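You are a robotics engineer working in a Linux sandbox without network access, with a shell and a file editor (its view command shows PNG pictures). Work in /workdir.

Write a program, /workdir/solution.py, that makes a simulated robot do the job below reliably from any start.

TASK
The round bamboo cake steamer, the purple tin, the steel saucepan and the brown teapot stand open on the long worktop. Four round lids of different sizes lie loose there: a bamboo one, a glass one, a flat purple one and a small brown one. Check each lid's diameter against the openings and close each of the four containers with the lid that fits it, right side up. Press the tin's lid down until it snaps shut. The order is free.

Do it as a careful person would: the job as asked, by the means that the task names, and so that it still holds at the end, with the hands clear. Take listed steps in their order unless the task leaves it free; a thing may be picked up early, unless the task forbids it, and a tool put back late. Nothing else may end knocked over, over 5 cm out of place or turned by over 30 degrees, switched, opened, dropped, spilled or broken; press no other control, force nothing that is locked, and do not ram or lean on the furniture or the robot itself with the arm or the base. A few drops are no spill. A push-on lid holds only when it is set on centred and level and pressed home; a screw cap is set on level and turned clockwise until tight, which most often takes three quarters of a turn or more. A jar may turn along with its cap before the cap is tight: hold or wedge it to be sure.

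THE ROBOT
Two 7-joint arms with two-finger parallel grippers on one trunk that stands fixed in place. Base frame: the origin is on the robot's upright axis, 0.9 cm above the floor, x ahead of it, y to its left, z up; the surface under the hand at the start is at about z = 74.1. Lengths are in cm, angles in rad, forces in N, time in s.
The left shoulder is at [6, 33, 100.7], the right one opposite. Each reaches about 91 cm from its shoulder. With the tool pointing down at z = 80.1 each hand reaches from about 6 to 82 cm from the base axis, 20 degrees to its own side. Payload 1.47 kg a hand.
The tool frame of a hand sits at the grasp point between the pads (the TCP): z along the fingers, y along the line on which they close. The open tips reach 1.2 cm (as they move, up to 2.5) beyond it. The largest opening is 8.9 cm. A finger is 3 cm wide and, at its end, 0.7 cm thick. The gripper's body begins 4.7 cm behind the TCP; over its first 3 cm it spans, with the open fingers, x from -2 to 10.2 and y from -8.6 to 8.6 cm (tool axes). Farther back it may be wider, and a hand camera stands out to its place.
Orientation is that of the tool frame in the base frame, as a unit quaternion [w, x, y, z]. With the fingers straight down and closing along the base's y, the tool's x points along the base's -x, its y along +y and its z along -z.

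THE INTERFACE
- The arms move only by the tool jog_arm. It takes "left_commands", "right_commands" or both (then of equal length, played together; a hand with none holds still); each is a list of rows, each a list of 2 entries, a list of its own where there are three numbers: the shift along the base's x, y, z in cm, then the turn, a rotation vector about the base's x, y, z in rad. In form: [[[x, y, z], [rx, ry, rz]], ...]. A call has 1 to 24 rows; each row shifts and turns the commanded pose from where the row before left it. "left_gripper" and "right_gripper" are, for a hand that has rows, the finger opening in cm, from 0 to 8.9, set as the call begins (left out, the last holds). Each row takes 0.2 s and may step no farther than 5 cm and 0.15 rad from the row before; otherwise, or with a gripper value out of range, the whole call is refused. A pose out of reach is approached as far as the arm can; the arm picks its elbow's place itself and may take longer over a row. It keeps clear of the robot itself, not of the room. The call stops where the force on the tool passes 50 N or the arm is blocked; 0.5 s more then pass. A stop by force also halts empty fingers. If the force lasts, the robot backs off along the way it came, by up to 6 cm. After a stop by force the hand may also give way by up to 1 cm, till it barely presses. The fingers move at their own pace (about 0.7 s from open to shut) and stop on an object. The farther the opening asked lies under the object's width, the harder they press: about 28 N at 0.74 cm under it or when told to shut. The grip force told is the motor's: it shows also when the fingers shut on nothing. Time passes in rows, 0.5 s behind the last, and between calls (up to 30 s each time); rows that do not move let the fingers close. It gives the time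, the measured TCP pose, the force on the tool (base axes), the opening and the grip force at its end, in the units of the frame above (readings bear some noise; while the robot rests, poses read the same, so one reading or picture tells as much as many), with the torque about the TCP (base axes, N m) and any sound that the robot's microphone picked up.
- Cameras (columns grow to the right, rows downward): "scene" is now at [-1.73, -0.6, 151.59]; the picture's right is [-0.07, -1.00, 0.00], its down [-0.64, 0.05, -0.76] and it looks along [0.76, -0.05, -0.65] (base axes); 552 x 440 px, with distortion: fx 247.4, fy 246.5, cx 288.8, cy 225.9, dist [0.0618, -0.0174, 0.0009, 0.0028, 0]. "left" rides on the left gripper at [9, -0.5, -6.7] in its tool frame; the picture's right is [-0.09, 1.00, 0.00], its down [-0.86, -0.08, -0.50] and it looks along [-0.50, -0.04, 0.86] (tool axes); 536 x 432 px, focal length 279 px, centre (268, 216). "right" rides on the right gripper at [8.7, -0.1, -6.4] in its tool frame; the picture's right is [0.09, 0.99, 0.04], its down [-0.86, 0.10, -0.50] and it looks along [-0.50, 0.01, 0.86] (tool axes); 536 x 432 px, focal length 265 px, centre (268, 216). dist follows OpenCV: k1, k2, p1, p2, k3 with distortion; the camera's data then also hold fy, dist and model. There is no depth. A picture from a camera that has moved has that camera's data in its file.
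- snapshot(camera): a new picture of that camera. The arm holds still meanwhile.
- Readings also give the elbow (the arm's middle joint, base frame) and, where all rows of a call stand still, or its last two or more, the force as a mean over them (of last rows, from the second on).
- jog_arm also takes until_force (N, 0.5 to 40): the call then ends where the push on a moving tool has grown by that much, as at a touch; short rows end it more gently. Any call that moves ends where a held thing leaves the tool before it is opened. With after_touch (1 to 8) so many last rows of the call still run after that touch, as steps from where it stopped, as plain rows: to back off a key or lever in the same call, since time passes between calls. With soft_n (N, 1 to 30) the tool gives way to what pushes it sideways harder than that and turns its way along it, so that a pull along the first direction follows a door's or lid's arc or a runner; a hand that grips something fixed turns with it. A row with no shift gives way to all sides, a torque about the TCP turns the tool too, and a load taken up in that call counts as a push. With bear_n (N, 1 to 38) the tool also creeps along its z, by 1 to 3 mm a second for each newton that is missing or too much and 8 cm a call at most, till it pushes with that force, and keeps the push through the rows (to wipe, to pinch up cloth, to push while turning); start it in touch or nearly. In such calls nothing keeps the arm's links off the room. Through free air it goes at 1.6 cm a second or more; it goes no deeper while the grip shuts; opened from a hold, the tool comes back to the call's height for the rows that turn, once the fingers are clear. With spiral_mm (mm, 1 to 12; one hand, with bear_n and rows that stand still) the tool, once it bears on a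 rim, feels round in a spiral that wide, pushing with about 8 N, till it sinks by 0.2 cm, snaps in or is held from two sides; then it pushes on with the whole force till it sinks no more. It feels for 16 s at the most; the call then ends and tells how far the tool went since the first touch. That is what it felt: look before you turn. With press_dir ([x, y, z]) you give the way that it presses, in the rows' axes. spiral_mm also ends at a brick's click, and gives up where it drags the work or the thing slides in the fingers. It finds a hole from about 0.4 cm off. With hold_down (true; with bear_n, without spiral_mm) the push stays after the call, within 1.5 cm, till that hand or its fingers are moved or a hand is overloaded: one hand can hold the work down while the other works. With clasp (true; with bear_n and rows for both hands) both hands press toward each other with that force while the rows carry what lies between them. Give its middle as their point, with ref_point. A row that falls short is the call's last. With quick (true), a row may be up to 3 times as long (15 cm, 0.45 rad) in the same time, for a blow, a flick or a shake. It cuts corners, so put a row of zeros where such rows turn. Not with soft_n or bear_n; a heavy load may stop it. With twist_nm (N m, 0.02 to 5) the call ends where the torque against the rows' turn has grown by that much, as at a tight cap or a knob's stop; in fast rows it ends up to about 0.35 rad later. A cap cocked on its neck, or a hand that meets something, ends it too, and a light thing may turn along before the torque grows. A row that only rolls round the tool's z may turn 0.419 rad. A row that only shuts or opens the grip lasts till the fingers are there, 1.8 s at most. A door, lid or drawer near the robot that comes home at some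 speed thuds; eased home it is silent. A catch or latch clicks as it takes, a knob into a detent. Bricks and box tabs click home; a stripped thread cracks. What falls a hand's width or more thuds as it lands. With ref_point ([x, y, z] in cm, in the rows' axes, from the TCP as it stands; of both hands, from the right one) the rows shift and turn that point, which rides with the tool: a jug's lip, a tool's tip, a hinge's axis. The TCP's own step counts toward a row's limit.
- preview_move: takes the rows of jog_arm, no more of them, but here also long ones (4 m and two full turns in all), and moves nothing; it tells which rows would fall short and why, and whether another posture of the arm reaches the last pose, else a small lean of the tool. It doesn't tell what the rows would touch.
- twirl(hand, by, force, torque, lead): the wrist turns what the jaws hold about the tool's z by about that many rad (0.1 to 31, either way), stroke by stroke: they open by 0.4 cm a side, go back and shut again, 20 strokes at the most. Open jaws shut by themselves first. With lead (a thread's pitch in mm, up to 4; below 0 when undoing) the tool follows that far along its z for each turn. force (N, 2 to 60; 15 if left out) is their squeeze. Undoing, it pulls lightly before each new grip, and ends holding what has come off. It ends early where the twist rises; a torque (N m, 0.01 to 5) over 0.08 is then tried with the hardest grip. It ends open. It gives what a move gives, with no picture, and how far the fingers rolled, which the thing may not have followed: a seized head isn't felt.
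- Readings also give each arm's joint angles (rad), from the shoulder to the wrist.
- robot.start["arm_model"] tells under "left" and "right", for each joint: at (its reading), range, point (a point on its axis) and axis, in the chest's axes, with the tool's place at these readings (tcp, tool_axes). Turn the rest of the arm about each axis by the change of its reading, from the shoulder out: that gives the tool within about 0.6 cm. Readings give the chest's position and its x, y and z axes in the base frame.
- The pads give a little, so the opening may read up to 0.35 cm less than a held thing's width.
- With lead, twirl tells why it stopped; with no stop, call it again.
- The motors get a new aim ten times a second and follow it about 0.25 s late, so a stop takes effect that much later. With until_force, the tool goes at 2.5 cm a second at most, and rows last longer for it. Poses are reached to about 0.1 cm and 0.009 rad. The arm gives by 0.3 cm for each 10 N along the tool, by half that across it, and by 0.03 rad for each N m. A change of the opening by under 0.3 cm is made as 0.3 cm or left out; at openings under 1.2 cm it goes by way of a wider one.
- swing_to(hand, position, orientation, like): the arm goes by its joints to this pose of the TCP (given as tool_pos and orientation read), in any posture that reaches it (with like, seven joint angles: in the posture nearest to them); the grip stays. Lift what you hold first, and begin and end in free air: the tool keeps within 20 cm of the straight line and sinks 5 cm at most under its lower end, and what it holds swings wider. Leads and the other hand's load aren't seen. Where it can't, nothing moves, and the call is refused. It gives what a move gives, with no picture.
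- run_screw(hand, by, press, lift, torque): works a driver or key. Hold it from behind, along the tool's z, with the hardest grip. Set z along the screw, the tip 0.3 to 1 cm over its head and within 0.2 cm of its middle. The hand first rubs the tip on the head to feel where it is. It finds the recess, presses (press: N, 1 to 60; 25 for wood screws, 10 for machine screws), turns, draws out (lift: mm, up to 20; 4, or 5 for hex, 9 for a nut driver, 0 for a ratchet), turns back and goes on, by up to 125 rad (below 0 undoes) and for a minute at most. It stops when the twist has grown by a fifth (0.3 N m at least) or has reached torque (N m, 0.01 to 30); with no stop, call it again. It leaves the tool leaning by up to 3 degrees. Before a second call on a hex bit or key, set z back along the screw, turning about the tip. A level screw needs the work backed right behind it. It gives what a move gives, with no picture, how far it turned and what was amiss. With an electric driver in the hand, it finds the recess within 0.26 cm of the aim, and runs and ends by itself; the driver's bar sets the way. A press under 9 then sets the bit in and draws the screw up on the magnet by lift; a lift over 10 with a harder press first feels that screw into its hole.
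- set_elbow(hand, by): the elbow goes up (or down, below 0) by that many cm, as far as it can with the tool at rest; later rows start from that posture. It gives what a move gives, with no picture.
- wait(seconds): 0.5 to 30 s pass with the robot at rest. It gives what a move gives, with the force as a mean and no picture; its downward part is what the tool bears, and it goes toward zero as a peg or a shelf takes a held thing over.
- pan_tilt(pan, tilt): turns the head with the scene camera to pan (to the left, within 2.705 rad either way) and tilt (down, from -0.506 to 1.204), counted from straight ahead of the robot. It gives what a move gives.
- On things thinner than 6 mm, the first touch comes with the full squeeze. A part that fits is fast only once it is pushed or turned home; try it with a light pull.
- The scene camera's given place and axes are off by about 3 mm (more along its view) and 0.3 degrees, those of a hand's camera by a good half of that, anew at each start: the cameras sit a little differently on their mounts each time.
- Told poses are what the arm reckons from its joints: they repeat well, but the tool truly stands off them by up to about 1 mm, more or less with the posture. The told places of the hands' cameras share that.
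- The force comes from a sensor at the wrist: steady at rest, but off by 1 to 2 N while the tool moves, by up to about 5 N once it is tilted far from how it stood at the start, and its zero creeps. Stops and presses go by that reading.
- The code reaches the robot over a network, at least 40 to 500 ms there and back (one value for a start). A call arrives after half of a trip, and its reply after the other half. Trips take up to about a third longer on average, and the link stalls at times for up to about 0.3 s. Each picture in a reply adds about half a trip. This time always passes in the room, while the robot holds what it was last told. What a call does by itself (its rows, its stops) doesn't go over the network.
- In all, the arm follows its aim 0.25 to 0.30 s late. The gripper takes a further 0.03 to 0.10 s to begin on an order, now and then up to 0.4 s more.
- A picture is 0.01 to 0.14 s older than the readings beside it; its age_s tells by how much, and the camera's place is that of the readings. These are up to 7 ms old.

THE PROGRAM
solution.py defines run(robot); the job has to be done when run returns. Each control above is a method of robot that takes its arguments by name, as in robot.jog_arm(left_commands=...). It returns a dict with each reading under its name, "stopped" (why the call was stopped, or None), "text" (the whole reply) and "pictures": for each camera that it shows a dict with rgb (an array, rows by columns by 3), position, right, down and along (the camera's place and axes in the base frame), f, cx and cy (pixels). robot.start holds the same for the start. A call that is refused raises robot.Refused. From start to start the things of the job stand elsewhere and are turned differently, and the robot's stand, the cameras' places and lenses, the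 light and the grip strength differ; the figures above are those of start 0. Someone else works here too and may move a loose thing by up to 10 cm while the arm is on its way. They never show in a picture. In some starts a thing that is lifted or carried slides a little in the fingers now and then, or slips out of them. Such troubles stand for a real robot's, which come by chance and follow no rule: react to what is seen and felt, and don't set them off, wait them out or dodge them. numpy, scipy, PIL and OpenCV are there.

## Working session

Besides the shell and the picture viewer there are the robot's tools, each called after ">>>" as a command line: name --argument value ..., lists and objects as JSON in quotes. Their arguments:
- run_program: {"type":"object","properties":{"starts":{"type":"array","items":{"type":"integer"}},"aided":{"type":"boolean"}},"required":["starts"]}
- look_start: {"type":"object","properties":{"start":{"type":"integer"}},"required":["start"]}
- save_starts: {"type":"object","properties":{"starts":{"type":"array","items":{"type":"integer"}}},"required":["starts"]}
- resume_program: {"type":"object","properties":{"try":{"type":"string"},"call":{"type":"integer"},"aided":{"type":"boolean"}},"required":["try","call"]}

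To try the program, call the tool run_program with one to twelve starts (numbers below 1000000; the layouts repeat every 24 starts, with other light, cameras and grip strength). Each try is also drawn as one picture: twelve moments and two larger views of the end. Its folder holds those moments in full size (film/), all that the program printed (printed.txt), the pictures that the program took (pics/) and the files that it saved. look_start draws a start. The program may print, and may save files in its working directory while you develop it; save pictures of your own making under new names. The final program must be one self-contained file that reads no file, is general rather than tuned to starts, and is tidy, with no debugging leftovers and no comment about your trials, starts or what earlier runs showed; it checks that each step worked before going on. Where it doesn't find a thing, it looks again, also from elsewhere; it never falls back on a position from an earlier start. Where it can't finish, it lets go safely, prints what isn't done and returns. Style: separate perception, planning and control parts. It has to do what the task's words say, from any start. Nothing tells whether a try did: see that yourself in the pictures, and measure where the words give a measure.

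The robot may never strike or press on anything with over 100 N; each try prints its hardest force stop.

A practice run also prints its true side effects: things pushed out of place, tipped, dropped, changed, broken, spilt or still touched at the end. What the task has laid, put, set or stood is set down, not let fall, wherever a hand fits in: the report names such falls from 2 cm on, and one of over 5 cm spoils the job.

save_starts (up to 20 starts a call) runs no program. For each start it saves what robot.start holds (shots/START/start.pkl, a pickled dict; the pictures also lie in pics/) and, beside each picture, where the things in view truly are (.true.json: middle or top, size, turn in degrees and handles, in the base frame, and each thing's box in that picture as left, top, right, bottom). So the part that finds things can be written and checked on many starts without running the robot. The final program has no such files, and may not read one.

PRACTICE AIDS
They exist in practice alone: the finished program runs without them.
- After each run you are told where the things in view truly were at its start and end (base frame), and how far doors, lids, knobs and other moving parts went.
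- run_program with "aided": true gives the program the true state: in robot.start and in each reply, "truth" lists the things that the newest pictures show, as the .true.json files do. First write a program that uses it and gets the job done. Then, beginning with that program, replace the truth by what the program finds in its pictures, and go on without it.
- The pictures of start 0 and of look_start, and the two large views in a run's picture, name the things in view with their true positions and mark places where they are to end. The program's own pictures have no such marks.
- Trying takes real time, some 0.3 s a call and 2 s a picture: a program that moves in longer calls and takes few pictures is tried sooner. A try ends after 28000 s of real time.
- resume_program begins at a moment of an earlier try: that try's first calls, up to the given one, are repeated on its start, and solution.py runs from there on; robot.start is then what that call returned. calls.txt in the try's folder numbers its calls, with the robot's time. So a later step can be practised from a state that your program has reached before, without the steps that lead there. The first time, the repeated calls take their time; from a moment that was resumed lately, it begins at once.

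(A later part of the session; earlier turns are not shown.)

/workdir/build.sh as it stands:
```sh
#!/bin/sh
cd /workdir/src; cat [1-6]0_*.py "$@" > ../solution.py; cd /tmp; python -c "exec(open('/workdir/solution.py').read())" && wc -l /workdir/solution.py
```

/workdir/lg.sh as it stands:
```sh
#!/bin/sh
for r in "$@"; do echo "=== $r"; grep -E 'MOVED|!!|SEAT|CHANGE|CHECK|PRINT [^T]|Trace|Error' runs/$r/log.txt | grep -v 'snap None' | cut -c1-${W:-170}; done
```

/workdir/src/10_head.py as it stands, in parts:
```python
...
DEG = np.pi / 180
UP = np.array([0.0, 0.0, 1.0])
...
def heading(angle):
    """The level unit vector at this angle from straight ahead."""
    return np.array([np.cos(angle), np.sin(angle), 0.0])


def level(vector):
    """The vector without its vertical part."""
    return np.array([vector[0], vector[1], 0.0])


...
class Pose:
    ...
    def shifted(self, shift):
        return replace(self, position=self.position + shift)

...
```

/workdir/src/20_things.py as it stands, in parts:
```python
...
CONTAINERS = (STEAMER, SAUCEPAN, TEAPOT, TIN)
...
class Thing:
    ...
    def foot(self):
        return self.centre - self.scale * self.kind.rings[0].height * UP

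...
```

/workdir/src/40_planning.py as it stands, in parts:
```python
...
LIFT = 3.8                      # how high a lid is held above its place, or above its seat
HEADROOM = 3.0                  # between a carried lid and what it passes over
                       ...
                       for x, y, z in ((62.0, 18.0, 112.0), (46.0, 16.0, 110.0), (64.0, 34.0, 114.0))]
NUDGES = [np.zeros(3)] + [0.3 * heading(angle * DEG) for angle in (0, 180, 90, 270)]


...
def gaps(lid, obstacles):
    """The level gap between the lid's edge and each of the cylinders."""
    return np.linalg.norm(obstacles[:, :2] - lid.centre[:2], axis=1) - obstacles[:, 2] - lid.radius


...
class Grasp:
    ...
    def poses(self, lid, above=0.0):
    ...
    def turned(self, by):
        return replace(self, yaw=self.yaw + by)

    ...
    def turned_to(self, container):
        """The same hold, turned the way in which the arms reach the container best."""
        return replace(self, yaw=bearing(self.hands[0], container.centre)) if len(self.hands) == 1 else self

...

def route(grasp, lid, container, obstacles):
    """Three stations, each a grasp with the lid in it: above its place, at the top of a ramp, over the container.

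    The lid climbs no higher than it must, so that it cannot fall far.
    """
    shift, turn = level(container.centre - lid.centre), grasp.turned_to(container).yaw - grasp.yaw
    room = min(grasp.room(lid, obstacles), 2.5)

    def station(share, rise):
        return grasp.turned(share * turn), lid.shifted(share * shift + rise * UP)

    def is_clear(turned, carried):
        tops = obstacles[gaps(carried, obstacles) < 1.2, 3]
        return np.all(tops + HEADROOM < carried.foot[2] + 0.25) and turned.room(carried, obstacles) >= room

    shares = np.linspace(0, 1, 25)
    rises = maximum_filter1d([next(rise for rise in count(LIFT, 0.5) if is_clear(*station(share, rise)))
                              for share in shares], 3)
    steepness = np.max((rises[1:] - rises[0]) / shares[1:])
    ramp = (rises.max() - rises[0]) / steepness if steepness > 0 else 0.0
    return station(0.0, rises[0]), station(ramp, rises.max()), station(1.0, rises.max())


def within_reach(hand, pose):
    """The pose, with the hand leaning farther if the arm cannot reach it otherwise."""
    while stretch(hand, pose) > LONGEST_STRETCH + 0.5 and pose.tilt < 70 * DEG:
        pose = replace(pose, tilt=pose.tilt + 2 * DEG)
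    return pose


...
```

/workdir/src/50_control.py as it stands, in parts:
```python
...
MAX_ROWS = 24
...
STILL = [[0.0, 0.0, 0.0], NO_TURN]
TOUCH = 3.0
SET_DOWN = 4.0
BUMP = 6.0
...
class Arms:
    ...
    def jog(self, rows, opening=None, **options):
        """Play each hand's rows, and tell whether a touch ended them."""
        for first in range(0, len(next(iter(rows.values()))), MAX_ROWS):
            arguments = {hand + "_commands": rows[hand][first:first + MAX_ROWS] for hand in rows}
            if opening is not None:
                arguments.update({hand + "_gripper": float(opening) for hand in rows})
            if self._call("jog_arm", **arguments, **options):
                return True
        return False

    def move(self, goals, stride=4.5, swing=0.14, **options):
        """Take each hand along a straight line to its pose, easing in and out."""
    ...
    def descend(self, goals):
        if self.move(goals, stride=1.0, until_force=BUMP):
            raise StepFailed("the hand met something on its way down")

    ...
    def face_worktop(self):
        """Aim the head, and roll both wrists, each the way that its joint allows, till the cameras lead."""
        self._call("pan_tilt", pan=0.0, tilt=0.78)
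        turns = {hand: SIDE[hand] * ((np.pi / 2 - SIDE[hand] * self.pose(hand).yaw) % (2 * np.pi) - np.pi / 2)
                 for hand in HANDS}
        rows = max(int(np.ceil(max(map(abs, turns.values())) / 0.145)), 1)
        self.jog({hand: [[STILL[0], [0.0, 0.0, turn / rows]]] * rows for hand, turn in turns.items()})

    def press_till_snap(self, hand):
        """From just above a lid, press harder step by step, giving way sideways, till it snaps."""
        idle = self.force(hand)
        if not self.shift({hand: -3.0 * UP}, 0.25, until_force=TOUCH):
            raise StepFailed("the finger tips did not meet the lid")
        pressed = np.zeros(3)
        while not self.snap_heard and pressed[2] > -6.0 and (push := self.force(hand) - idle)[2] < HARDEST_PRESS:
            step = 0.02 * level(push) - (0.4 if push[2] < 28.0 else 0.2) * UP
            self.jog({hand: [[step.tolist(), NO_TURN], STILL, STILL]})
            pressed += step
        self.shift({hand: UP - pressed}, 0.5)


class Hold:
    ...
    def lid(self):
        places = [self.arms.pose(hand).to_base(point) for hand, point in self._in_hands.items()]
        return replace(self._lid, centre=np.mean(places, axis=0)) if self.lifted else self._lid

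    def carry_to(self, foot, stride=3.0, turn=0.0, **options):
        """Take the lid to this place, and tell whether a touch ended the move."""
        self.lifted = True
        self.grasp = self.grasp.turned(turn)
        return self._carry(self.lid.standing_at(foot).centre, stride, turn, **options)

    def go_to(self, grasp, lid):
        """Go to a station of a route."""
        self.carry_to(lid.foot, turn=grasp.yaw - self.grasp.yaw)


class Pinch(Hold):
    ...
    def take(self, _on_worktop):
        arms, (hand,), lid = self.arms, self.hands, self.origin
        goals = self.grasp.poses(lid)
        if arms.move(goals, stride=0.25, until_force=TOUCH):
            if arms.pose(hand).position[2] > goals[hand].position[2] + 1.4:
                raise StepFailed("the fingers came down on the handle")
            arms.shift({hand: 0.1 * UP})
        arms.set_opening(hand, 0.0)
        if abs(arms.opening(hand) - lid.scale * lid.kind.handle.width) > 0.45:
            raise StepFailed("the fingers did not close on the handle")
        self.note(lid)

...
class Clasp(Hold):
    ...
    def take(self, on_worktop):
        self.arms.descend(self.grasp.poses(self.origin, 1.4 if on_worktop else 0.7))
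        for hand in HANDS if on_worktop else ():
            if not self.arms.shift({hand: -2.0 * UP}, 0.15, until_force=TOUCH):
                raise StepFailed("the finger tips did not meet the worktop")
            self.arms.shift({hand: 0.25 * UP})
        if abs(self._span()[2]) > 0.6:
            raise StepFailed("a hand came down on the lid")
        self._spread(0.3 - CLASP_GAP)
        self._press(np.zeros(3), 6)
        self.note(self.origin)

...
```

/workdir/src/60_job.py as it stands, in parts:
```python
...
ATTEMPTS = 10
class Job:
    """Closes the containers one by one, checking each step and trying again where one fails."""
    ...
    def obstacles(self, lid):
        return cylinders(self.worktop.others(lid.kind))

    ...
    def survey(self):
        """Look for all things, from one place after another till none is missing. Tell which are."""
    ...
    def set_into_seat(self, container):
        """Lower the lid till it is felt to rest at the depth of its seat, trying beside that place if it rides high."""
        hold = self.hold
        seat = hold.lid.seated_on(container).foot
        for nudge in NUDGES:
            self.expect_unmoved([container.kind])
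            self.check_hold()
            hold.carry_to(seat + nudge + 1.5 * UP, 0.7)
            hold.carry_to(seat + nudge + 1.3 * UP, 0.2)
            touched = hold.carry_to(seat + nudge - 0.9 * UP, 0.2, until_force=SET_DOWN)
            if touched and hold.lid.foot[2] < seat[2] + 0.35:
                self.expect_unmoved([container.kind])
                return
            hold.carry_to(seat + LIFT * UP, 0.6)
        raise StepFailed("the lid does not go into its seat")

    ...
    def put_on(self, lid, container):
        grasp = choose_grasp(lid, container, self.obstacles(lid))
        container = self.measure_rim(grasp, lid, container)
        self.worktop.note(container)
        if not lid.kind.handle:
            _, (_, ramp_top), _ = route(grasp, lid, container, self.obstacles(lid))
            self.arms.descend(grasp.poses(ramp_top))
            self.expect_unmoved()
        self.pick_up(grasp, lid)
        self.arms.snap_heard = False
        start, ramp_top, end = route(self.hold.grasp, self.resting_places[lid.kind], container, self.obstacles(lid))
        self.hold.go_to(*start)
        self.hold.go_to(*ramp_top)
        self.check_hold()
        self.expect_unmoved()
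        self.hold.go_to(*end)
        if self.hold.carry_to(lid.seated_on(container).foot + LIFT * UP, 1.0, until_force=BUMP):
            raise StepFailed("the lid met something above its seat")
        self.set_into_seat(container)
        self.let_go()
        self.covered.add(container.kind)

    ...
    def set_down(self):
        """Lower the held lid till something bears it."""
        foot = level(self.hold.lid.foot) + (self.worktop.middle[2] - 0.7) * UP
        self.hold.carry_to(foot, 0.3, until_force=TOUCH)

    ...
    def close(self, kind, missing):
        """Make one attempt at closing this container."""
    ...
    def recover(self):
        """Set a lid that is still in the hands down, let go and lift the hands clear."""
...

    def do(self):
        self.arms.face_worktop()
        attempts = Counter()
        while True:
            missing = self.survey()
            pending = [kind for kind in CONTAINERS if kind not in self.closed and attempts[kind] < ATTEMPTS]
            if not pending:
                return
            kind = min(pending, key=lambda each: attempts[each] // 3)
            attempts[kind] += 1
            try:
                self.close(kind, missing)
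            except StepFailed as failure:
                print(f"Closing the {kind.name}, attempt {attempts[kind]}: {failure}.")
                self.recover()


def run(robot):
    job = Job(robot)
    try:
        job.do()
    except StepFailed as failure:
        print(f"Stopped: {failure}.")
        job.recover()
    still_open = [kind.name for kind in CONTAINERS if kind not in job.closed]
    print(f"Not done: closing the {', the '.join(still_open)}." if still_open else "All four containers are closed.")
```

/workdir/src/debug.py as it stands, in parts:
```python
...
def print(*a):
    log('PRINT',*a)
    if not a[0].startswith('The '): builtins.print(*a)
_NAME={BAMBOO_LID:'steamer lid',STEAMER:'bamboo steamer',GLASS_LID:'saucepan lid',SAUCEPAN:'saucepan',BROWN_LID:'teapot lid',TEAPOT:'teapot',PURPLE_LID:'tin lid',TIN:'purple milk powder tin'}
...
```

```bash
cd /workdir && grep -n -B8 -A8 '!!.*force' runs/019_start10/log.txt | cut -c1-260 | head -60; grep -h SEAT runs/01[679]*/log.txt | cut -c1-150
```

```text
148- 176.7   find brown lid r #62 check_hold<put_on d [ 0.   -0.04  0.03] err [ 0.17 -0.04  0.25] s 0.995 sup 0.99 cov 0.62 lean 0.6 tt 0 0.0s
149- 176.7   find brown lid r #62 check_hold<put_on d [ 0.   -0.04  0.02] err [ 0.17 -0.03  0.24] s 0.995 sup 0.99 cov 0.62 lean 0.0 tt 0 0.0s
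150- 179.4     . jog_a r [ 46.53 -44.69  93.99] ytr [-16.2  14.7  -0.4] F [-0.1 -0.7 -1.3] w 1.96 q [-0.2 -0.3 -0.1  2.5 -0.1  0.7  0. ] e [  2. -33. 130.]  
151- 180.6     . jog_a r [ 46.57 -44.59  93.59] ytr [-16.2  14.7  -0.4] F [-0.2 -0.7 -1.4] w 1.96 q [-0.2 -0.3 -0.1  2.5 -0.1  0.7  0.1] e [  3. -33. 130.]  put_on
152- 180.6   find brown lid r #65 check_hold<set_into_seat d [0.02 0.05 0.02] err [ 0.15 -0.11  0.28] s 0.995 sup 0.88 cov 0.56 lean 0.7 tt 0 0.0s
153- 180.6   find brown lid r #65 check_hold<set_into_seat d [0.03 0.06 0.04] err [ 0.15 -0.1   0.3 ] s 0.995 sup 0.91 cov 0.57 lean 0.0 tt 0 0.0s
154- 183.0     . jog_a r [ 46.51 -44.68  91.33] ytr [-16.2  14.7  -0.4] F [-0.2 -0.7 -1.6] w 1.96 q [-0.2 -0.2 -0.1  2.6 -0.1  0.6  0. ] e [  4. -33. 130.]  set_into_seat
155- 184.3     . jog_a r [ 46.53 -44.68  91.07] ytr [-16.2  14.7  -0.4] F [-0.2 -0.7 -1.7] w 1.96 q [-0.2 -0.2 -0.1  2.6 -0.1  0.6  0. ] e [  4. -33. 130.]  set_into_seat
156: 186.8 !! jog_arm None stopped in row 9 (right hand): the force on the tool passed its limit at 57 N (the readings are from after the stop); the commanded pose is now the measured one [] set_into_seat
157- 186.8     . jog_a r [ 46.47 -44.69  90.06] ytr [-16.2  14.7  -0.4] F [-2.1 -1.   1.1] w 1.96 q [-0.2 -0.2 -0.1  2.6 -0.1  0.5  0. ] e [  5. -33. 130.] TOUCH set_into_seat
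158- 186.8 PRINT Closing the teapot, attempt 1: stopped in row 9 (right hand): the force on the tool passed its limit at 57 N (the readings are from after the stop); the commanded pose is now the measured one.
159- 189.2     . jog_a r [ 46.52 -44.68  93.88] ytr [-16.2  14.7  -0.4] F [-0.2 -0.7 -1.6] w 1.96 q [-0.2 -0.3 -0.1  2.5 -0.1  0.7  0. ] e [  2. -33. 130.]  
160- 191.7     . jog_a r [ 54.27 -27.4   93.96] ytr [14.2 14.7 -0.3] F [ 0.4 -0.9 -1.7] w 1.96 q [ 0.1 -0.1  0.   2.3  0.1  0.7 -0.2] e [  9. -33. 130.]  
161- 194.6     . jog_a r [64.81 -3.53 83.94] ytr [56.7 14.7 -0.4] F [ 1.  -0.5 -1.6] w 1.96 q [ 0.2  0.6  0.2  1.6 -0.   0.7 -0.6] e [ 27. -27. 121.]  
162- 199.2     . jog_a r [64.85 -3.56 79.17] ytr [56.6 14.7 -0.3] F [ 0.7 -0.9 -0.3] w 1.96 q [ 0.2  0.7  0.2  1.6 -0.   0.6 -0.6] e [ 28. -26. 119.] TOUCH set_down
163- 200.9     . jog_a r [64.85 -3.56 79.17] ytr [56.6 14.7 -0.3] F [ 1.  -0.7 -1. ] w 3.44 q [ 0.2  0.7  0.2  1.6 -0.   0.6 -0.6] e [ 28. -26. 119.]  let_go<let_go
164- 203.2     . jog_a r [64.81 -3.57 99.31] ytr [56.5 14.5 -0.4] F [ 0.9 -0.6 -1.1] w 3.44 q [ 0.2  0.5  0.3  1.4  0.   1.  -0.5] e [ 23. -28. 124.]  recover<do
  65.2 SEAT bamboo lid True believed [0.01 0.03 0.23] true [0.1  0.   9.97]
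 124.4 SEAT glass lid True believed [0.06 0.07 0.06] true [ 0.11 -0.09 12.38]
 176.1 SEAT brown lid True believed [-0.01 -0.02  0.02] true [ 0.04 -0.   14.65]
 241.5 SEAT purple lid True believed [0.06 0.01 0.05] true [ 0.    0.   19.73]
  71.5 SEAT bamboo lid True believed [0.03 0.04 0.05] true [ 0.    0.   10.07]
 136.9 SEAT glass lid True believed [-0.05  0.    0.18] true [-0.02  0.02 12.42]
 336.1 SEAT purple lid True believed [ 0.06  0.01 -0.05] true [ 0.    0.   19.83]
 432.6 SEAT brown lid True believed [ 0.06 -0.02 -0.12] true [ 0.18  0.08 14.82]
  66.5 SEAT bamboo lid True believed [0.   0.02 0.03] true [-0.1  -0.1  10.13]
 118.5 SEAT glass lid True believed [ 0.04 -0.    0.17] true [-0.03  0.04 12.22]
 173.0 SEAT brown lid True believed [ 0.06 -0.03  0.04] true [ 0.04  0.08 14.72]
 246.5 SEAT purple lid True believed [ 0.   -0.04 -0.08] true [-0.1  0.1 19.9]
  72.0 SEAT bamboo lid True believed [ 0.1  -0.08  0.06] true [ 0.    0.   10.03]
 129.5 SEAT glass lid True believed [ 0.02 -0.02  0.05] true [ 0.06  0.08 12.42]
 188.9 SEAT brown lid True believed [0.06 0.09 0.16] true [ 0.03 -0.   14.68]
  66.8 SEAT bamboo lid True believed [ 0.06 -0.05 -0.01] true [ 0.1   0.   10.33]
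 123.6 SEAT glass lid True believed [0.07 0.02 0.18] true [-0.05 -0.1  11.85]
 177.3 SEAT brown lid True believed [0.03 0.04 0.1 ] true [ 0.02  0.19 15.02]
 248.0 SEAT purple lid True believed [ 0.05 -0.   -0.03] true [ 0.1   0.1  19.83]
  70.0 SEAT bamboo lid True believed [ 0.04 -0.08  0.1 ] true [ 0.  0. 10.]
 127.6 SEAT glass lid True believed [0.02 0.04 0.04] true [-0.06 -0.07 12.38]
 186.9 SEAT brown lid True believed [ 0.07 -0.03 -0.16] true [ 0.01  0.19 14.78]
 262.3 SEAT purple lid True believed [ 0.04 -0.01  0.04] true [-0.1   0.   19.73]
 112.9 SEAT bamboo lid True believed [ 0.    0.03 -0.02] true [ 0.  -0.1 10.1]
 178.8 SEAT glass lid True believed [ 0.04 -0.    0.2 ] true [-0.12 -0.03 12.48]
 240.5 SEAT brown lid True believed [ 0.02 -0.05 -0.41] true [ 0.09  0.09 15.02]
 249.8 SEAT brown lid True believed [0.02 0.01 0.12] true [ 0.09  0.09 15.12]
 355.8 SEAT brown lid True believed [ 0.11 -0.03 -0.3 ] true [-0.01 -0.01 15.12]
 436.6 SEAT purple lid True believed [0.04 0.03 0.05] true [ 0.    0.   19.77]
 574.1 SEAT brown lid True believed [ 0.01 -0.   -0.3 ] true [ 0.1  -0.11 14.22]
  62.7 SEAT bamboo lid True believed [0.06 0.03 0.11] true [ 0.    0.   10.03]
 116.0 SEAT glass lid True believed [0.05 0.01 0.26] true [-0.06 -0.17 12.35]
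 166.4 SEAT brown lid True believed [ 0.05 -0.01 -0.11] true [ 0.18 -0.11 14.82]
 230.7 SEAT purple lid True believed [ 0.09 -0.03  0.07] true [ 0.   0.  19.8]
  72.3 SEAT bamboo lid True believed [-0.   -0.05  0.03] true [ 0.1 -0.1 10. ]
 127.9 SEAT glass lid True believed [0.01 0.02 0.  ] true [-0.04  0.08 12.32]
 255.2 SEAT brown lid True believed [ 0.04 -0.04  0.28] true [-0.05  0.1  14.35]
 330.0 SEAT purple lid True believed [ 0.05 -0.04 -0.06] true [ 0.    0.   19.87]
  79.0 SEAT bamboo lid True believed [ 0.01 -0.04 -0.06] true [ 0.    0.   10.23]
 141.9 SEAT glass lid True believed [ 0.01 -0.02 -0.02] true [-0.12 -0.03 12.08]
 247.9 SEAT brown lid True believed [ 0.04 -0.05 -0.38] true [ 0.19 -0.01 15.02]
 331.7 SEAT purple lid True believed [ 0.02  0.   -0.06] true [ 0.  -0.1 19.9]
  85.5 SEAT bamboo lid True believed [ 0.06 -0.05 -0.11] true [ 0.1  -0.2  10.27]
 154.8 SEAT glass lid True believed [0.01 0.01 0.08] true [ 0.08  0.05 12.52]
 274.1 SEAT brown lid True believed [ 0.08 -0.01  0.08] true [ 0.    0.09 14.55]
 364.2 SEAT purple lid True believed [ 0.06 -0.04  0.04] true [ 0.1  0.  19.8]
```

```bash
cd /workdir && grep -n -E ' 18[0-9]\.' runs/019_start10/calls.txt | cut -c1-200; ls runs/019_start10; cat src/e4.py; sed -n 1,5p runs/019_start10/calls.txt | cut -c1-200
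```

```text
133:133 180.6 s jog_arm
134:134 180.8 s snapshot
135:135 181.1 s snapshot
136:136 183.0 s jog_arm
137:137 184.3 s jog_arm
138:138 186.8 s jog_arm
139:139 187.0 s snapshot
140:140 187.4 s snapshot
141:141 187.7 s snapshot
142:142 189.2 s jog_arm
calls.txt
film
film.png
log.txt
meta.pkl
pics
printed.txt
solution.py
def run(robot):
    A=Arms(robot)
    for n in (10,24):
        rows=[[[0,0,20/n],[0,0,0]]]*n
        r=robot.preview_move(left_commands=rows,right_commands=rows); print(n,r)
    for k in range(4):
        try: A.clasp([0,0,5],8)
        except StepFailed as e: print([l for l in A.state['text'].split('\n') if 'reach' in l])
        print(np.round(A.pose('left').position-A.pose('right').position,2),*[np.round(A.state[h+'_joint angles'],2).tolist() for h in HANDS])
1 1.2 s pan_tilt
2 6.4 s jog_arm
3 8.6 s jog_arm
4 9.9 s swing_to
5 11.7 s swing_to
```

```bash
cd /workdir && cat > src/e5.py <<'EOF'
def run(robot):
    r=robot.start
    z0=r['right_tool_pos'][2]
    for stride in (0.1,0.2):
        out=[]
        for k in range(8):
            n=int(2.2/stride)
            r=robot.jog_arm(right_commands=[[[0,0,-stride],[0,0,0]]]*n,until_force=4.0)
            out.append((r['right_tool_pos'][2],r['right_force'][2],r['stopped'] and ('ok' if 'as was asked' in r['stopped'] else r['stopped'][55:85])))
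            d=z0+0.013*k-r['right_tool_pos'][2]
            r=robot.jog_arm(right_commands=[[[0,0,d/4],[0,0,0]]]*4)
        print(stride,out)
EOF
./build.sh e5.py
```

```text
1470 /workdir/solution.py
```

>>> resume_program --try "019_start10" --call 137

```text
start 10: the program ran to its end; ended at 255 s after 32 calls; force stops 0; side effects: teapot lid is still touched; picture: runs/020_start10/film.png
truly, at the start (base frame, cm): steamer lid middle [54.2, 35.5, 76.6], turned 123.0 degrees; bamboo steamer middle [79.5, 14.1, 77.6], turned -83.0 degrees; purple milk powder tin middle [78.2, -4.2, 82.5], turned -17.0 degrees; teapot lid middle [64.7, -3.8, 76.1], turned -94.0 degrees; teapot middle [46.2, -44.3, 80.0], turned -95.0 degrees; saucepan lid middle [52.8, -17.0, 77.0], turned -94.0 degrees; saucepan middle [85.4, -27.2, 78.9], turned -13.0 degrees; tin lid middle [52.2, 5.0, 74.7], turned -94.0 degrees
truly, at the end (base frame, cm): steamer lid middle [79.5, 14.0, 83.0], turned 165.0 degrees; bamboo steamer middle [79.5, 14.1, 77.6], turned -83.0 degrees; purple milk powder tin middle [78.2, -4.2, 82.5], turned -17.0 degrees; teapot lid middle [46.1, -44.7, 88.0], turned -164.0 degrees; teapot middle [46.2, -44.3, 80.0], turned -96.0 degrees; saucepan lid middle [77.2, -25.3, 85.6], turned -106.0 degrees; saucepan middle [85.4, -27.2, 78.9], turned -13.0 degrees; measuring jug middle [63.3, -58.9, 81.3], turned -82.0 degrees; dial middle [82.5, -62.2, 78.8], turned to 0.0 degrees (shut 0.0, open 355.0); spray bottle trigger middle [82.1, 46.7, 96.6], turned to -0.0 degrees (shut 0.0, open 20.0); kitchen timer middle [82.5, -62.2, 75.8], turned -127.0 degrees
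truly, parts that move: spray bottle trigger turns from 0 (shut) to 20 (open) degrees: -0 at the start, -0 to -0 on the way, -0 at the end; top drawer slides from 0 (shut) to 380 (open) mm: 0 at the start, 0 to 0 on the way, 0 at the end; right sink cupboard door turns from 0 (shut) to 88 (open) degrees: 0 at the start, 0 to 0 on the way, 0 at the end; rice cooker heat dial turns from 210 (shut) to 0 (open) degrees: 210 at the start, 210 to 210 on the way, 210 at the end; dial turns from 0 (shut) to 355 (open) degrees: 0 at the start, 0 to 0 on the way, 0 at the end; middle drawer slides from 0 (shut) to 380 (open) mm: 0 at the start, 0 to 0 on the way, 0 at the end; food cupboard door turns from 0 (shut) to 88 (open) degrees: 0 at the start, 0 to 0 on the way, 0 at the end
0.1 [(90.07, -0.1, 'ok'), (90.07, -0.7, 'ok'), (90.06, -0.5, 'ok'), (90.06, -0.2, 'ok'), (90.05, -0.6, 'ok'), (90.07, -0.5, 'ok'), (90.05, -0.2, 'ok'), (90.06, -0.5, 'ok')]
0.2 [(90.06, -0.7, 'ok'), (90.05, -0.1, 'ok'), (90.06, -0.1, 'ok'), (90.07, -0.8, 'ok'), (90.06, -0.2, 'ok'), (90.07, -0.4, 'ok'), (90.08, 0.0, 'ok'), (90.07, -0.7, 'ok')]
```

```bash
cd /workdir && for r in 016_start3 017_start5 019_start5 019_start7; do echo == $r; grep -n -B9 'slipped out\|does not hang' runs/$r/log.txt | sed -E 's/ q \[[^]]*\] e \[[^]]*\]//' | cut -c1-190; done
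```

```text
== 016_start3
== 017_start5
== 019_start5
== 019_start7
```

```bash
cd /workdir && for r in 016_start3 017_start5 019_start5 019_start7; do echo == $r; grep -n -B7 'PRINT Closing the teapot' runs/$r/log.txt | sed -E 's/ q \[[^]]*\] e \[[^]]*\]//' | cut -c1-170 | head -24; done
```

```text
== 016_start3
139- 183.0     . jog_a r [59.7  12.84 80.05] ytr [40.6 14.9 -0. ] F [ 0.   0.1 -0.5] w 1.9  pick_up
140- 185.3     . jog_a r [59.85 12.97 83.31] ytr [40.6 14.9 -0. ] F [ 0.  -0.1 -0.8] w 1.9  pick_up
141- 185.3   find brown lid r #61 check_hold<pick_up d [0.13 0.08 0.01] err [ 0.07 -0.03 -0.46] s 1.006 sup 0.70 cov 0.62 lean 1.1 tt 0 0.0s
142- 185.3   find brown lid r #61 check_hold<pick_up d [0.14 0.07 0.03] err [ 0.08 -0.03 -0.43] s 1.006 sup 0.70 cov 0.61 lean 0.0 tt 0 0.0s
143- 187.2     . jog_a r [59.68 12.82 83.4 ] ytr [40.6 15.1  0.1] F [-0.2 -0.1 -0.8] w 1.9  
144- 189.1 !! jog_arm None stopped in row 6 (right hand): the held thing left the tool; the commanded pose is now the measured one [] 
145- 189.1     . jog_a r [56.91  0.89 89.39] ytr [31.1 15.2 -0.1] F [ 0.3  0.3 -0.1] w 0.0 TOUCH 
146: 189.1 PRINT Closing the teapot, attempt 1: stopped in row 6 (right hand): the held thing left the tool; the commanded pose is now the measured one.
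--
167- 212.3   find brown lid r #70 look_at<approach d [ 0.07  0.14 -0.15] err [ 0.1  -0.13 -0.44] s 1.006 sup 0.82 cov 1.00 lean 0.0 tt 0 0.0s
168- 212.3   find brown lid r #70 look_at<approach d [-0.01 -0.   -0.05] err [ 0.09 -0.13 -0.49] s 1.006 sup 0.85 cov 1.00 lean 0.0 tt 0 0.0s
169- 220.5     . jog_a r [58.37  5.45 85.1 ] ytr [36.  14.9  0.1] F [-0.1  0.3  0.1] w 3.54  approach<pick_up
170- 220.5   find brown lid r #72 look_at<approach d [0.01 0.06 0.1 ] err [ 0.11 -0.07 -0.39] s 1.006 sup 0.61 cov 0.80 lean 0.0 tt 0 0.1s
171- 220.5   find brown lid rr #72 look_at<approach d [-0.01 -0.02 -0.03] err [ 0.1  -0.09 -0.42] s 1.006 sup 0.73 cov 1.00 lean 0.0 tt 0 0.0s
172- 224.0     . jog_a r [58.3   5.35 81.09] ytr [36.  14.9  0.1] F [-0.1 -0.1  0.1] w 3.54  approach<pick_up
173- 224.0   find brown lid r #74 look_at<approach NONE [58.1   5.21 74.08] [58.   5.3 74.5] 0.1s
174: 224.0 PRINT Closing the teapot, attempt 2: the brown lid is not where it was seen.
--
193- 245.4   find brown lid r #83 look_at<approach d [ 0.08  0.15 -0.1 ] err [ 0.1  -0.14 -0.42] s 1.006 sup 0.85 cov 1.00 lean 0.0 tt 0 0.0s
194- 245.4   find brown lid r #83 look_at<approach d [-0.01 -0.   -0.03] err [ 0.09 -0.14 -0.45] s 1.006 sup 0.85 cov 1.00 lean 0.0 tt 0 0.0s
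195- 253.7     . jog_a r [58.28  5.49 85.13] ytr [36.  14.9  0. ] F [0.  0.4 0.5] w 3.47  approach<pick_up
196- 253.7   find brown lid r #85 look_at<approach d [0.   0.08 0.06] err [ 0.1  -0.06 -0.4 ] s 1.006 sup 0.61 cov 0.77 lean 0.0 tt 0 0.1s
197- 253.7   find brown lid rr #85 look_at<approach d [-0.01 -0.04 -0.05] err [ 0.09 -0.1  -0.45] s 1.006 sup 0.76 cov 1.00 lean 0.0 tt 0 0.0s
198- 257.2     . jog_a r [58.28  5.35 81.04] ytr [36.  14.9  0. ] F [0.4 0.2 0.1] w 3.47  approach<pick_up
== 017_start5
196- 252.5     . jog_a r [ 49.89 -36.31  91.75] ytr [-4.2 14.9 -0.5] F [-0.2 -0.2  0.3] w 3.45  let_go<let_go
197- 254.1     . jog_a r [ 49.86 -36.31 100.36] ytr [-4.2 14.9 -0.5] F [-0.2 -0.3  0.2] w 3.45  travel<travel
198- 255.6     . jog_a r [ 48.86 -36.19 100.99] ytr [-4.3 29.8  0.3] F [-0.3 -0.3  0.9] w 8.88  travel<travel
199- 255.6 MOVED teapot lid [49.9, -36.3, 88.7] [49.7, -36.4, 88.3] tilt 7 yaw -129.0 -129.0 is_seated<is_seated
200- 257.7     . jog_a r [ 38.93 -35.52 104.09] ytr [-4.4 30.2  0.1] F [-0.3 -0.3  0.6] w 8.88  travel<travel
201- 257.7   find brown lid rr #82 is_seated<is_seated d [-0.12 -0.04 -0.08] err [-0.04  0.09 -0.06] s 1.000 sup 0.79 cov 1.00 lean 5.4 tt 7 0.0s
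202- 257.7 CHECK brown lid False lean 5.4 dz -0.08 true [ 0.29 -0.01 11.02] 7
203: 257.7 PRINT Closing the teapot, attempt 1: the lid is not home in its seat.
--
279- 355.8 SEAT brown lid True believed [ 0.11 -0.03 -0.3 ] true [-0.01 -0.01 15.12]
280- 358.2     . jog_a r [ 49.34 -36.31  91.32] ytr [-4.  20.7 -0.8] F [-0.3 -0.3  0.6] w 3.51  let_go<let_go
281- 360.0     . jog_a r [ 49.24 -36.28 100.35] ytr [-4.  20.7 -0.8] F [-0.2 -0.4  0.6] w 3.51  travel<travel
282- 361.5     . jog_a r [ 48.62 -36.29 101.09] ytr [-4.6 29.9  0.3] F [-0.2 -0.3  0.9] w 8.88  travel<travel
283- 363.7     . jog_a r [ 38.72 -35.42 103.96] ytr [-4.6 29.9 -0.2] F [-0.4 -0.2  0.6] w 8.88  travel<travel
284- 363.7   find brown lid rr #118 is_seated<is_seated d [ 0.04 -0.02 -0.06] err [-0.    0.06 -0.07] s 0.999 sup 0.80 cov 1.00 lean 4.6 tt 6 0.0s
285- 363.7 CHECK brown lid False lean 4.6 dz -0.06 true [ 0.19 -0.01 11.02] 6
286: 363.7 PRINT Closing the teapot, attempt 3: the lid is not home in its seat.
== 019_start5
139- 176.6   find brown lid rrr #59 look_at<approach d [-0.05 -0.03 -0.05] err [-0.16  0.04 -0.16] s 1.000 sup 0.85 cov 1.00 lean 0.0 tt 0 0.0s
140- 180.7     . jog_a r [60.8  -1.55 79.95] ytr [29.7 14.7  0.4] F [-0.3 -0.8  0.8] w 3.48 TOUCH take<pick_up
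141- 181.7     . jog_a r [60.79 -1.53 80.06] ytr [29.9 14.7  0.4] F [-0.5 -0.6  0.4] w 3.48  take<pick_up
142- 183.8     . jog_a r [60.87 -1.46 80.33] ytr [29.7 14.9  0.2] F [-1.  -0.6  4.3] w 1.95  take<pick_up
143- 185.7     . jog_a r [60.76 -1.58 80.84] ytr [29.7 14.7  0.4] F [-0.6 -0.4 -0.3] w 1.95  pick_up
144- 187.8 !! jog_arm None stopped in row 7 (right hand): the held thing left the tool; the commanded pose is now the measured one [] pick_up
145- 187.8     . jog_a r [60.91 -1.38 84.16] ytr [29.9 14.8  0.3] F [-0.5 -0.4  0.2] w 0.0 TOUCH pick_up
146: 187.8 PRINT Closing the teapot, attempt 1: stopped in row 7 (right hand): the held thing left the tool; the commanded pose is now the measured one.
== 019_start7
143- 203.8     . jog_a r [58.47  0.52 81.08] ytr [40.3 14.9  0. ] F [-0.1  0.2 -1.3] w 1.96  pick_up
144- 206.2     . jog_a r [58.67  0.56 84.43] ytr [40.3 14.9  0. ] F [-0.1  0.2 -1.3] w 1.96  pick_up
145- 206.2   find brown lid r #61 check_hold<pick_up d [ 0.3  -0.13 -0.03] err [ 0.19 -0.14  0.28] s 1.000 sup 0.95 cov 0.61 lean 0.7 tt 0 0.0s
146- 206.2   find brown lid r #61 check_hold<pick_up d [ 0.3  -0.12 -0.01] err [ 0.18 -0.13  0.29] s 1.000 sup 0.94 cov 0.60 lean 0.0 tt 0 0.0s
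147- 208.2     . jog_a r [58.22  0.74 85.41] ytr [40.3 14.9  0. ] F [-0.1  0.2 -1.1] w 1.96  
148- 210.3 !! jog_arm None stopped in row 6 (right hand): the held thing left the tool; the commanded pose is now the measured one [] 
149- 210.3     . jog_a r [ 54.93 -10.5   90.5 ] ytr [26.8 15.  -0. ] F [ 0.2  0.1 -0.2] w 0.0 TOUCH 
150: 210.3 PRINT Closing the teapot, attempt 1: stopped in row 6 (right hand): the held thing left the tool; the commanded pose is now the measured one.
```

```bash
cd /workdir && python - <<'EOF'
import re
p='src/40_planning.py'; s=open(p).read()
old=s[s.index('def route('):s.index('def within_reach')]
new='''def route(grasp, lid, container, obstacles):
    """Stations, each a grasp with the lid in it, from above the lid's place to over the container.

    The lid climbs late and no higher than it must, so that it cannot fall far. Two hands climb along a slope.
    """
    shift, turn = level(container.centre - lid.centre), grasp.turned_to(container).yaw - grasp.yaw
    room = min(grasp.room(lid, obstacles), 2.5)

    def station(share, rise):
        return grasp.turned(share * turn), lid.shifted(share * shift + rise * UP)

    def is_clear(turned, carried):
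        tops = obstacles[gaps(carried, obstacles) < 1.2, 3]
        return np.all(tops + HEADROOM < carried.foot[2] + 0.25) and turned.room(carried, obstacles) >= room

    shares = np.linspace(0, 1, 25)
    needed = [next(rise for rise in count(LIFT, 0.5) if is_clear(*station(share, rise))) for share in shares]
    rises = np.maximum.accumulate(maximum_filter1d(needed, 3))
    climb = np.argmax(shares * (rises[-1] - rises))
    low = [station(share, rises[climb]) for share in ((0.0, shares[climb]) if lid.kind.handle else (0.0,))]
    return low + [station(share, rises[-1]) for share in (shares[climb], 1.0)]


'''
s=s.replace(old,new); open(p,'w').write(s)
p='src/60_job.py'; s=open(p).read()
s=s.replace('''            _, (_, ramp_top), _ = route(grasp, lid, container, self.obstacles(lid))
            self.arms.descend(grasp.poses(ramp_top))
''','''            _, top_of_slope = route(grasp, lid, container, self.obstacles(lid))[-2]
            self.arms.descend(grasp.poses(top_of_slope))
''')
s=s.replace('''        start, ramp_top, end = route(self.hold.grasp, self.resting_places[lid.kind], container, self.obstacles(lid))
        self.hold.go_to(*start)
        self.hold.go_to(*ramp_top)
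''','''        *way_up, end = route(self.hold.grasp, self.resting_places[lid.kind], container, self.obstacles(lid))
        for station in way_up:
            self.hold.go_to(*station)
''')
s=s.replace("hold.carry_to(seat + nudge - 0.9 * UP, 0.2, until_force=SET_DOWN)","hold.carry_to(seat + nudge - 0.9 * UP, CREEP, until_force=SET_DOWN)")
s=s.replace("self.hold.carry_to(foot, 0.3, until_force=TOUCH)","self.hold.carry_to(foot, CREEP, until_force=TOUCH)")
open(p,'w').write(s)
p='src/50_control.py'; s=open(p).read()
s=s.replace("TOUCH = 3.0\n","CREEP = 0.1     # a row's length where a touch is expected\nTOUCH = 3.0\n")
s=s.replace("self.shift({hand: -3.0 * UP}, 0.25, until_force=TOUCH)","self.shift({hand: -3.0 * UP}, CREEP, until_force=TOUCH)")
s=s.replace("arms.move(goals, stride=0.25, until_force=TOUCH)","arms.move(goals, CREEP, until_force=TOUCH)")
s=s.replace("self.arms.shift({hand: -2.0 * UP}, 0.15, until_force=TOUCH)","self.arms.shift({hand: -2.0 * UP}, CREEP, until_force=TOUCH)")
open(p,'w').write(s)
EOF
grep -n 'until_force' src/[56]0*.py
```

```text
src/50_control.py:119:        if self.move(goals, stride=1.0, until_force=BUMP):
src/50_control.py:146:        if not self.shift({hand: -3.0 * UP}, CREEP, until_force=TOUCH):
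src/50_control.py:195:        if arms.move(goals, CREEP, until_force=TOUCH):
src/50_control.py:246:            if not self.arms.shift({hand: -2.0 * UP}, CREEP, until_force=TOUCH):
src/60_job.py:138:            touched = hold.carry_to(seat + nudge - 0.9 * UP, CREEP, until_force=SET_DOWN)
src/60_job.py:166:        if self.hold.carry_to(lid.seated_on(container).foot + LIFT * UP, 1.0, until_force=BUMP):
src/60_job.py:180:        self.hold.carry_to(foot, CREEP, until_force=TOUCH)
```

```bash
cd /workdir && python - <<'EOF'
p='src/50_control.py'; s=open(p).read()
s=s.replace('''        for first in range(0, len(next(iter(rows.values()))), MAX_ROWS):
            arguments = {hand + "_commands": rows[hand][first:first + MAX_ROWS] for hand in rows}
''','''        total = len(next(iter(rows.values())))
        for part in np.array_split(np.arange(total), np.ceil(total / MAX_ROWS)):
            arguments = {hand + "_commands": [rows[hand][i] for i in part] for hand in rows}
''')
open(p,'w').write(s)
p='src/40_planning.py'; s=open(p).read()
s=s.replace('''NUDGES = [np.zeros(3)] + [0.3 * heading(angle * DEG) for angle in (0, 180, 90, 270)]
''','''# Where a lid is tried in its seat, one after the other, and how far it may then seem to stay above it.
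SEAT_TRIES = [(np.zeros(3), 0.35), *((0.3 * heading(angle * DEG), 0.35) for angle in (0, 180, 90, 270)),
              (np.zeros(3), 0.6)]
''')
open(p,'w').write(s)
p='src/60_job.py'; s=open(p).read()
s=s.replace("for nudge in NUDGES:","for nudge, allowance in SEAT_TRIES:").replace("seat[2] + 0.35","seat[2] + allowance")
old=s[s.index('    def do(self):'):]
new='''    def do(self):
        """Work till a last survey shows every container closed, or the attempts are used up."""
        attempts = Counter()
        for _ in range(ATTEMPTS * len(CONTAINERS) + 1):
            try:
                missing = self.survey()
                pending = [kind for kind in CONTAINERS if kind not in self.closed and attempts[kind] < ATTEMPTS]
                if not pending:
                    return
                kind = min(pending, key=lambda each: attempts[each] // 3)
                attempts[kind] += 1
                print(f"Closing the {kind.name}.")
                self.close(kind, missing)
            except StepFailed as failure:
                print(f"That did not work: {failure}.")
                self.recover()


def run(robot):
    job = Job(robot)
    try:
        job.arms.face_worktop()
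    except StepFailed as failure:
        print(f"The robot cannot turn to the worktop: {failure}.")
    else:
        job.do()
    still_open = [kind.name for kind in CONTAINERS if kind not in job.closed]
    print(f"Not done: closing the {', the '.join(still_open)}." if still_open else "All four containers are closed.")
'''
s=s.replace(old,new)
open(p,'w').write(s)
p='src/debug.py'; s=open(p).read()
s=s.replace("if not a[0].startswith('The '): builtins.print(*a)","if not a[0].startswith(('The ','Closing')): builtins.print(*a)")
open(p,'w').write(s)
EOF
sed -i 's/PRINT \[^T\]/PRINT (That|Not)/' lg.sh; ./build.sh debug.py; cat lay.py; ls; grep -h MOVED runs/*/log.txt | awk '{print $3,$4,$5,$6,$7,$8,$9,$10,$11,$12}' | head -0
```

```text
1544 /workdir/solution.py
from pv import *
from tru import truth
from fk import M
def layout(s):
    T=truth(s); out={}
    for n,k in KINDS.items():
        if n not in T:
            for alt in (s+24,s+48):
                if os.path.exists(f'shots/{alt}') and n in truth(alt): T[n]=truth(alt)[n]
        if n not in T: return None
        out[k]=Thing(k,ds.C(T,n)+k.rings[0].height*UP,turn=T[n]['yaw']*DEG)
    return out
LAY={s:layout(s) for s in range(24)}; LAY={s:l for s,l in LAY.items() if l}
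def rod(a,t):
    K=np.array([[0,-a[2],a[1]],[a[2],0,-a[0]],[-a[1],a[0],0]]); return np.eye(3)+np.sin(t)*K+(1-np.cos(t))*K@K
_M={h:(np.array(m['point']+[m['tcp']],float)+[0,0,100.71],np.array(m['axis'],float),np.array(m['tool_axes'],float),np.array(m['at']),np.array(m['range'])) for h,m in ((h,M[h]) for h in HANDS)}
def fk(h,q):
    P,A,T,at,_=_M[h]; P=P.copy();A=A.copy()
    for i in range(7):
        R=rod(A[i],q[i]-at[i]).T
        P[i+1:]=(P[i+1:]-P[i])@R+P[i]; A[i+1:]=A[i+1:]@R; T=T@R
    return P,A,T
def je(h,q,pos,axes):
    P,A,T=fk(h,q); D=axes@T
    return np.vstack([np.cross(A,P[-1]-P[:7]).T/20,A.T]),np.concatenate([(pos-P[-1])/20,np.array([D[2,1]-D[1,2],D[0,2]-D[2,0],D[1,0]-D[0,1]])/2]),P
def solve(h,pose,q,n=30,like=None):
    q=np.array(q,float); ax=pose.axes
    for i in range(n):
        J,e,P=je(h,q,pose.position,ax)
        Ji=J.T@np.linalg.inv(J@J.T+1e-5*np.eye(6)); d=Ji@e
        if like is not None and i<n-4:
            g=like-q; d+=0.6*(g-Ji@J@g)
        q+=d*min(1,0.3/(np.abs(d).max()+1e-9))
    return q,J,e,P
def follow(h,poses,q,step=1.5):
    s=9; lim=9; ey=[]; q5=0
    for a,b in zip(poses,poses[1:]):
        n=int(max(np.linalg.norm(b.position-a.position)/step,abs(b.yaw-a.yaw)/0.08,abs(b.tilt-a.tilt)/0.08))+1
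        for i in range(1,n+1):
            q,J,e,P=solve(h,a.toward(b,i/n),q,2); s=min(s,np.linalg.svd(J)[1][-1]); R=_M[h][4]
            lim=min(lim,(q-R[:,0]).min(),(R[:,1]-q).min()); ey.append(SIDE[h]*P[3,1]); q5=max(q5,abs(q[4]))
    return q,s,lim,max(ey),q5
def like_for(h,pose,twist=0.0):
    b=bearing(h,pose.position); return np.array([-SIDE[h]*b+twist,0.2,-twist,2.0,0,0.4,SIDE[h]*(pose.yaw-b)])
base.py
build.sh
ds.py
e1.py
e2.py
e3.py
fk.py
ik.py
lay.py
lg.sh
mont.py
pics
polar.py
pv.py
runs
rz.py
shots
sl.py
solution.py
src
src_v1
start0
t1.py
t10.py
t11.py
t12.py
t13.py
t14.py
t15.py
t16.py
t17.py
t18.py
t19.py
t2.py
t20.py
t3.py
t4.py
t4b.py
t5.py
t6.py
t7.py
t8.py
t9.py
tru.py
v
```

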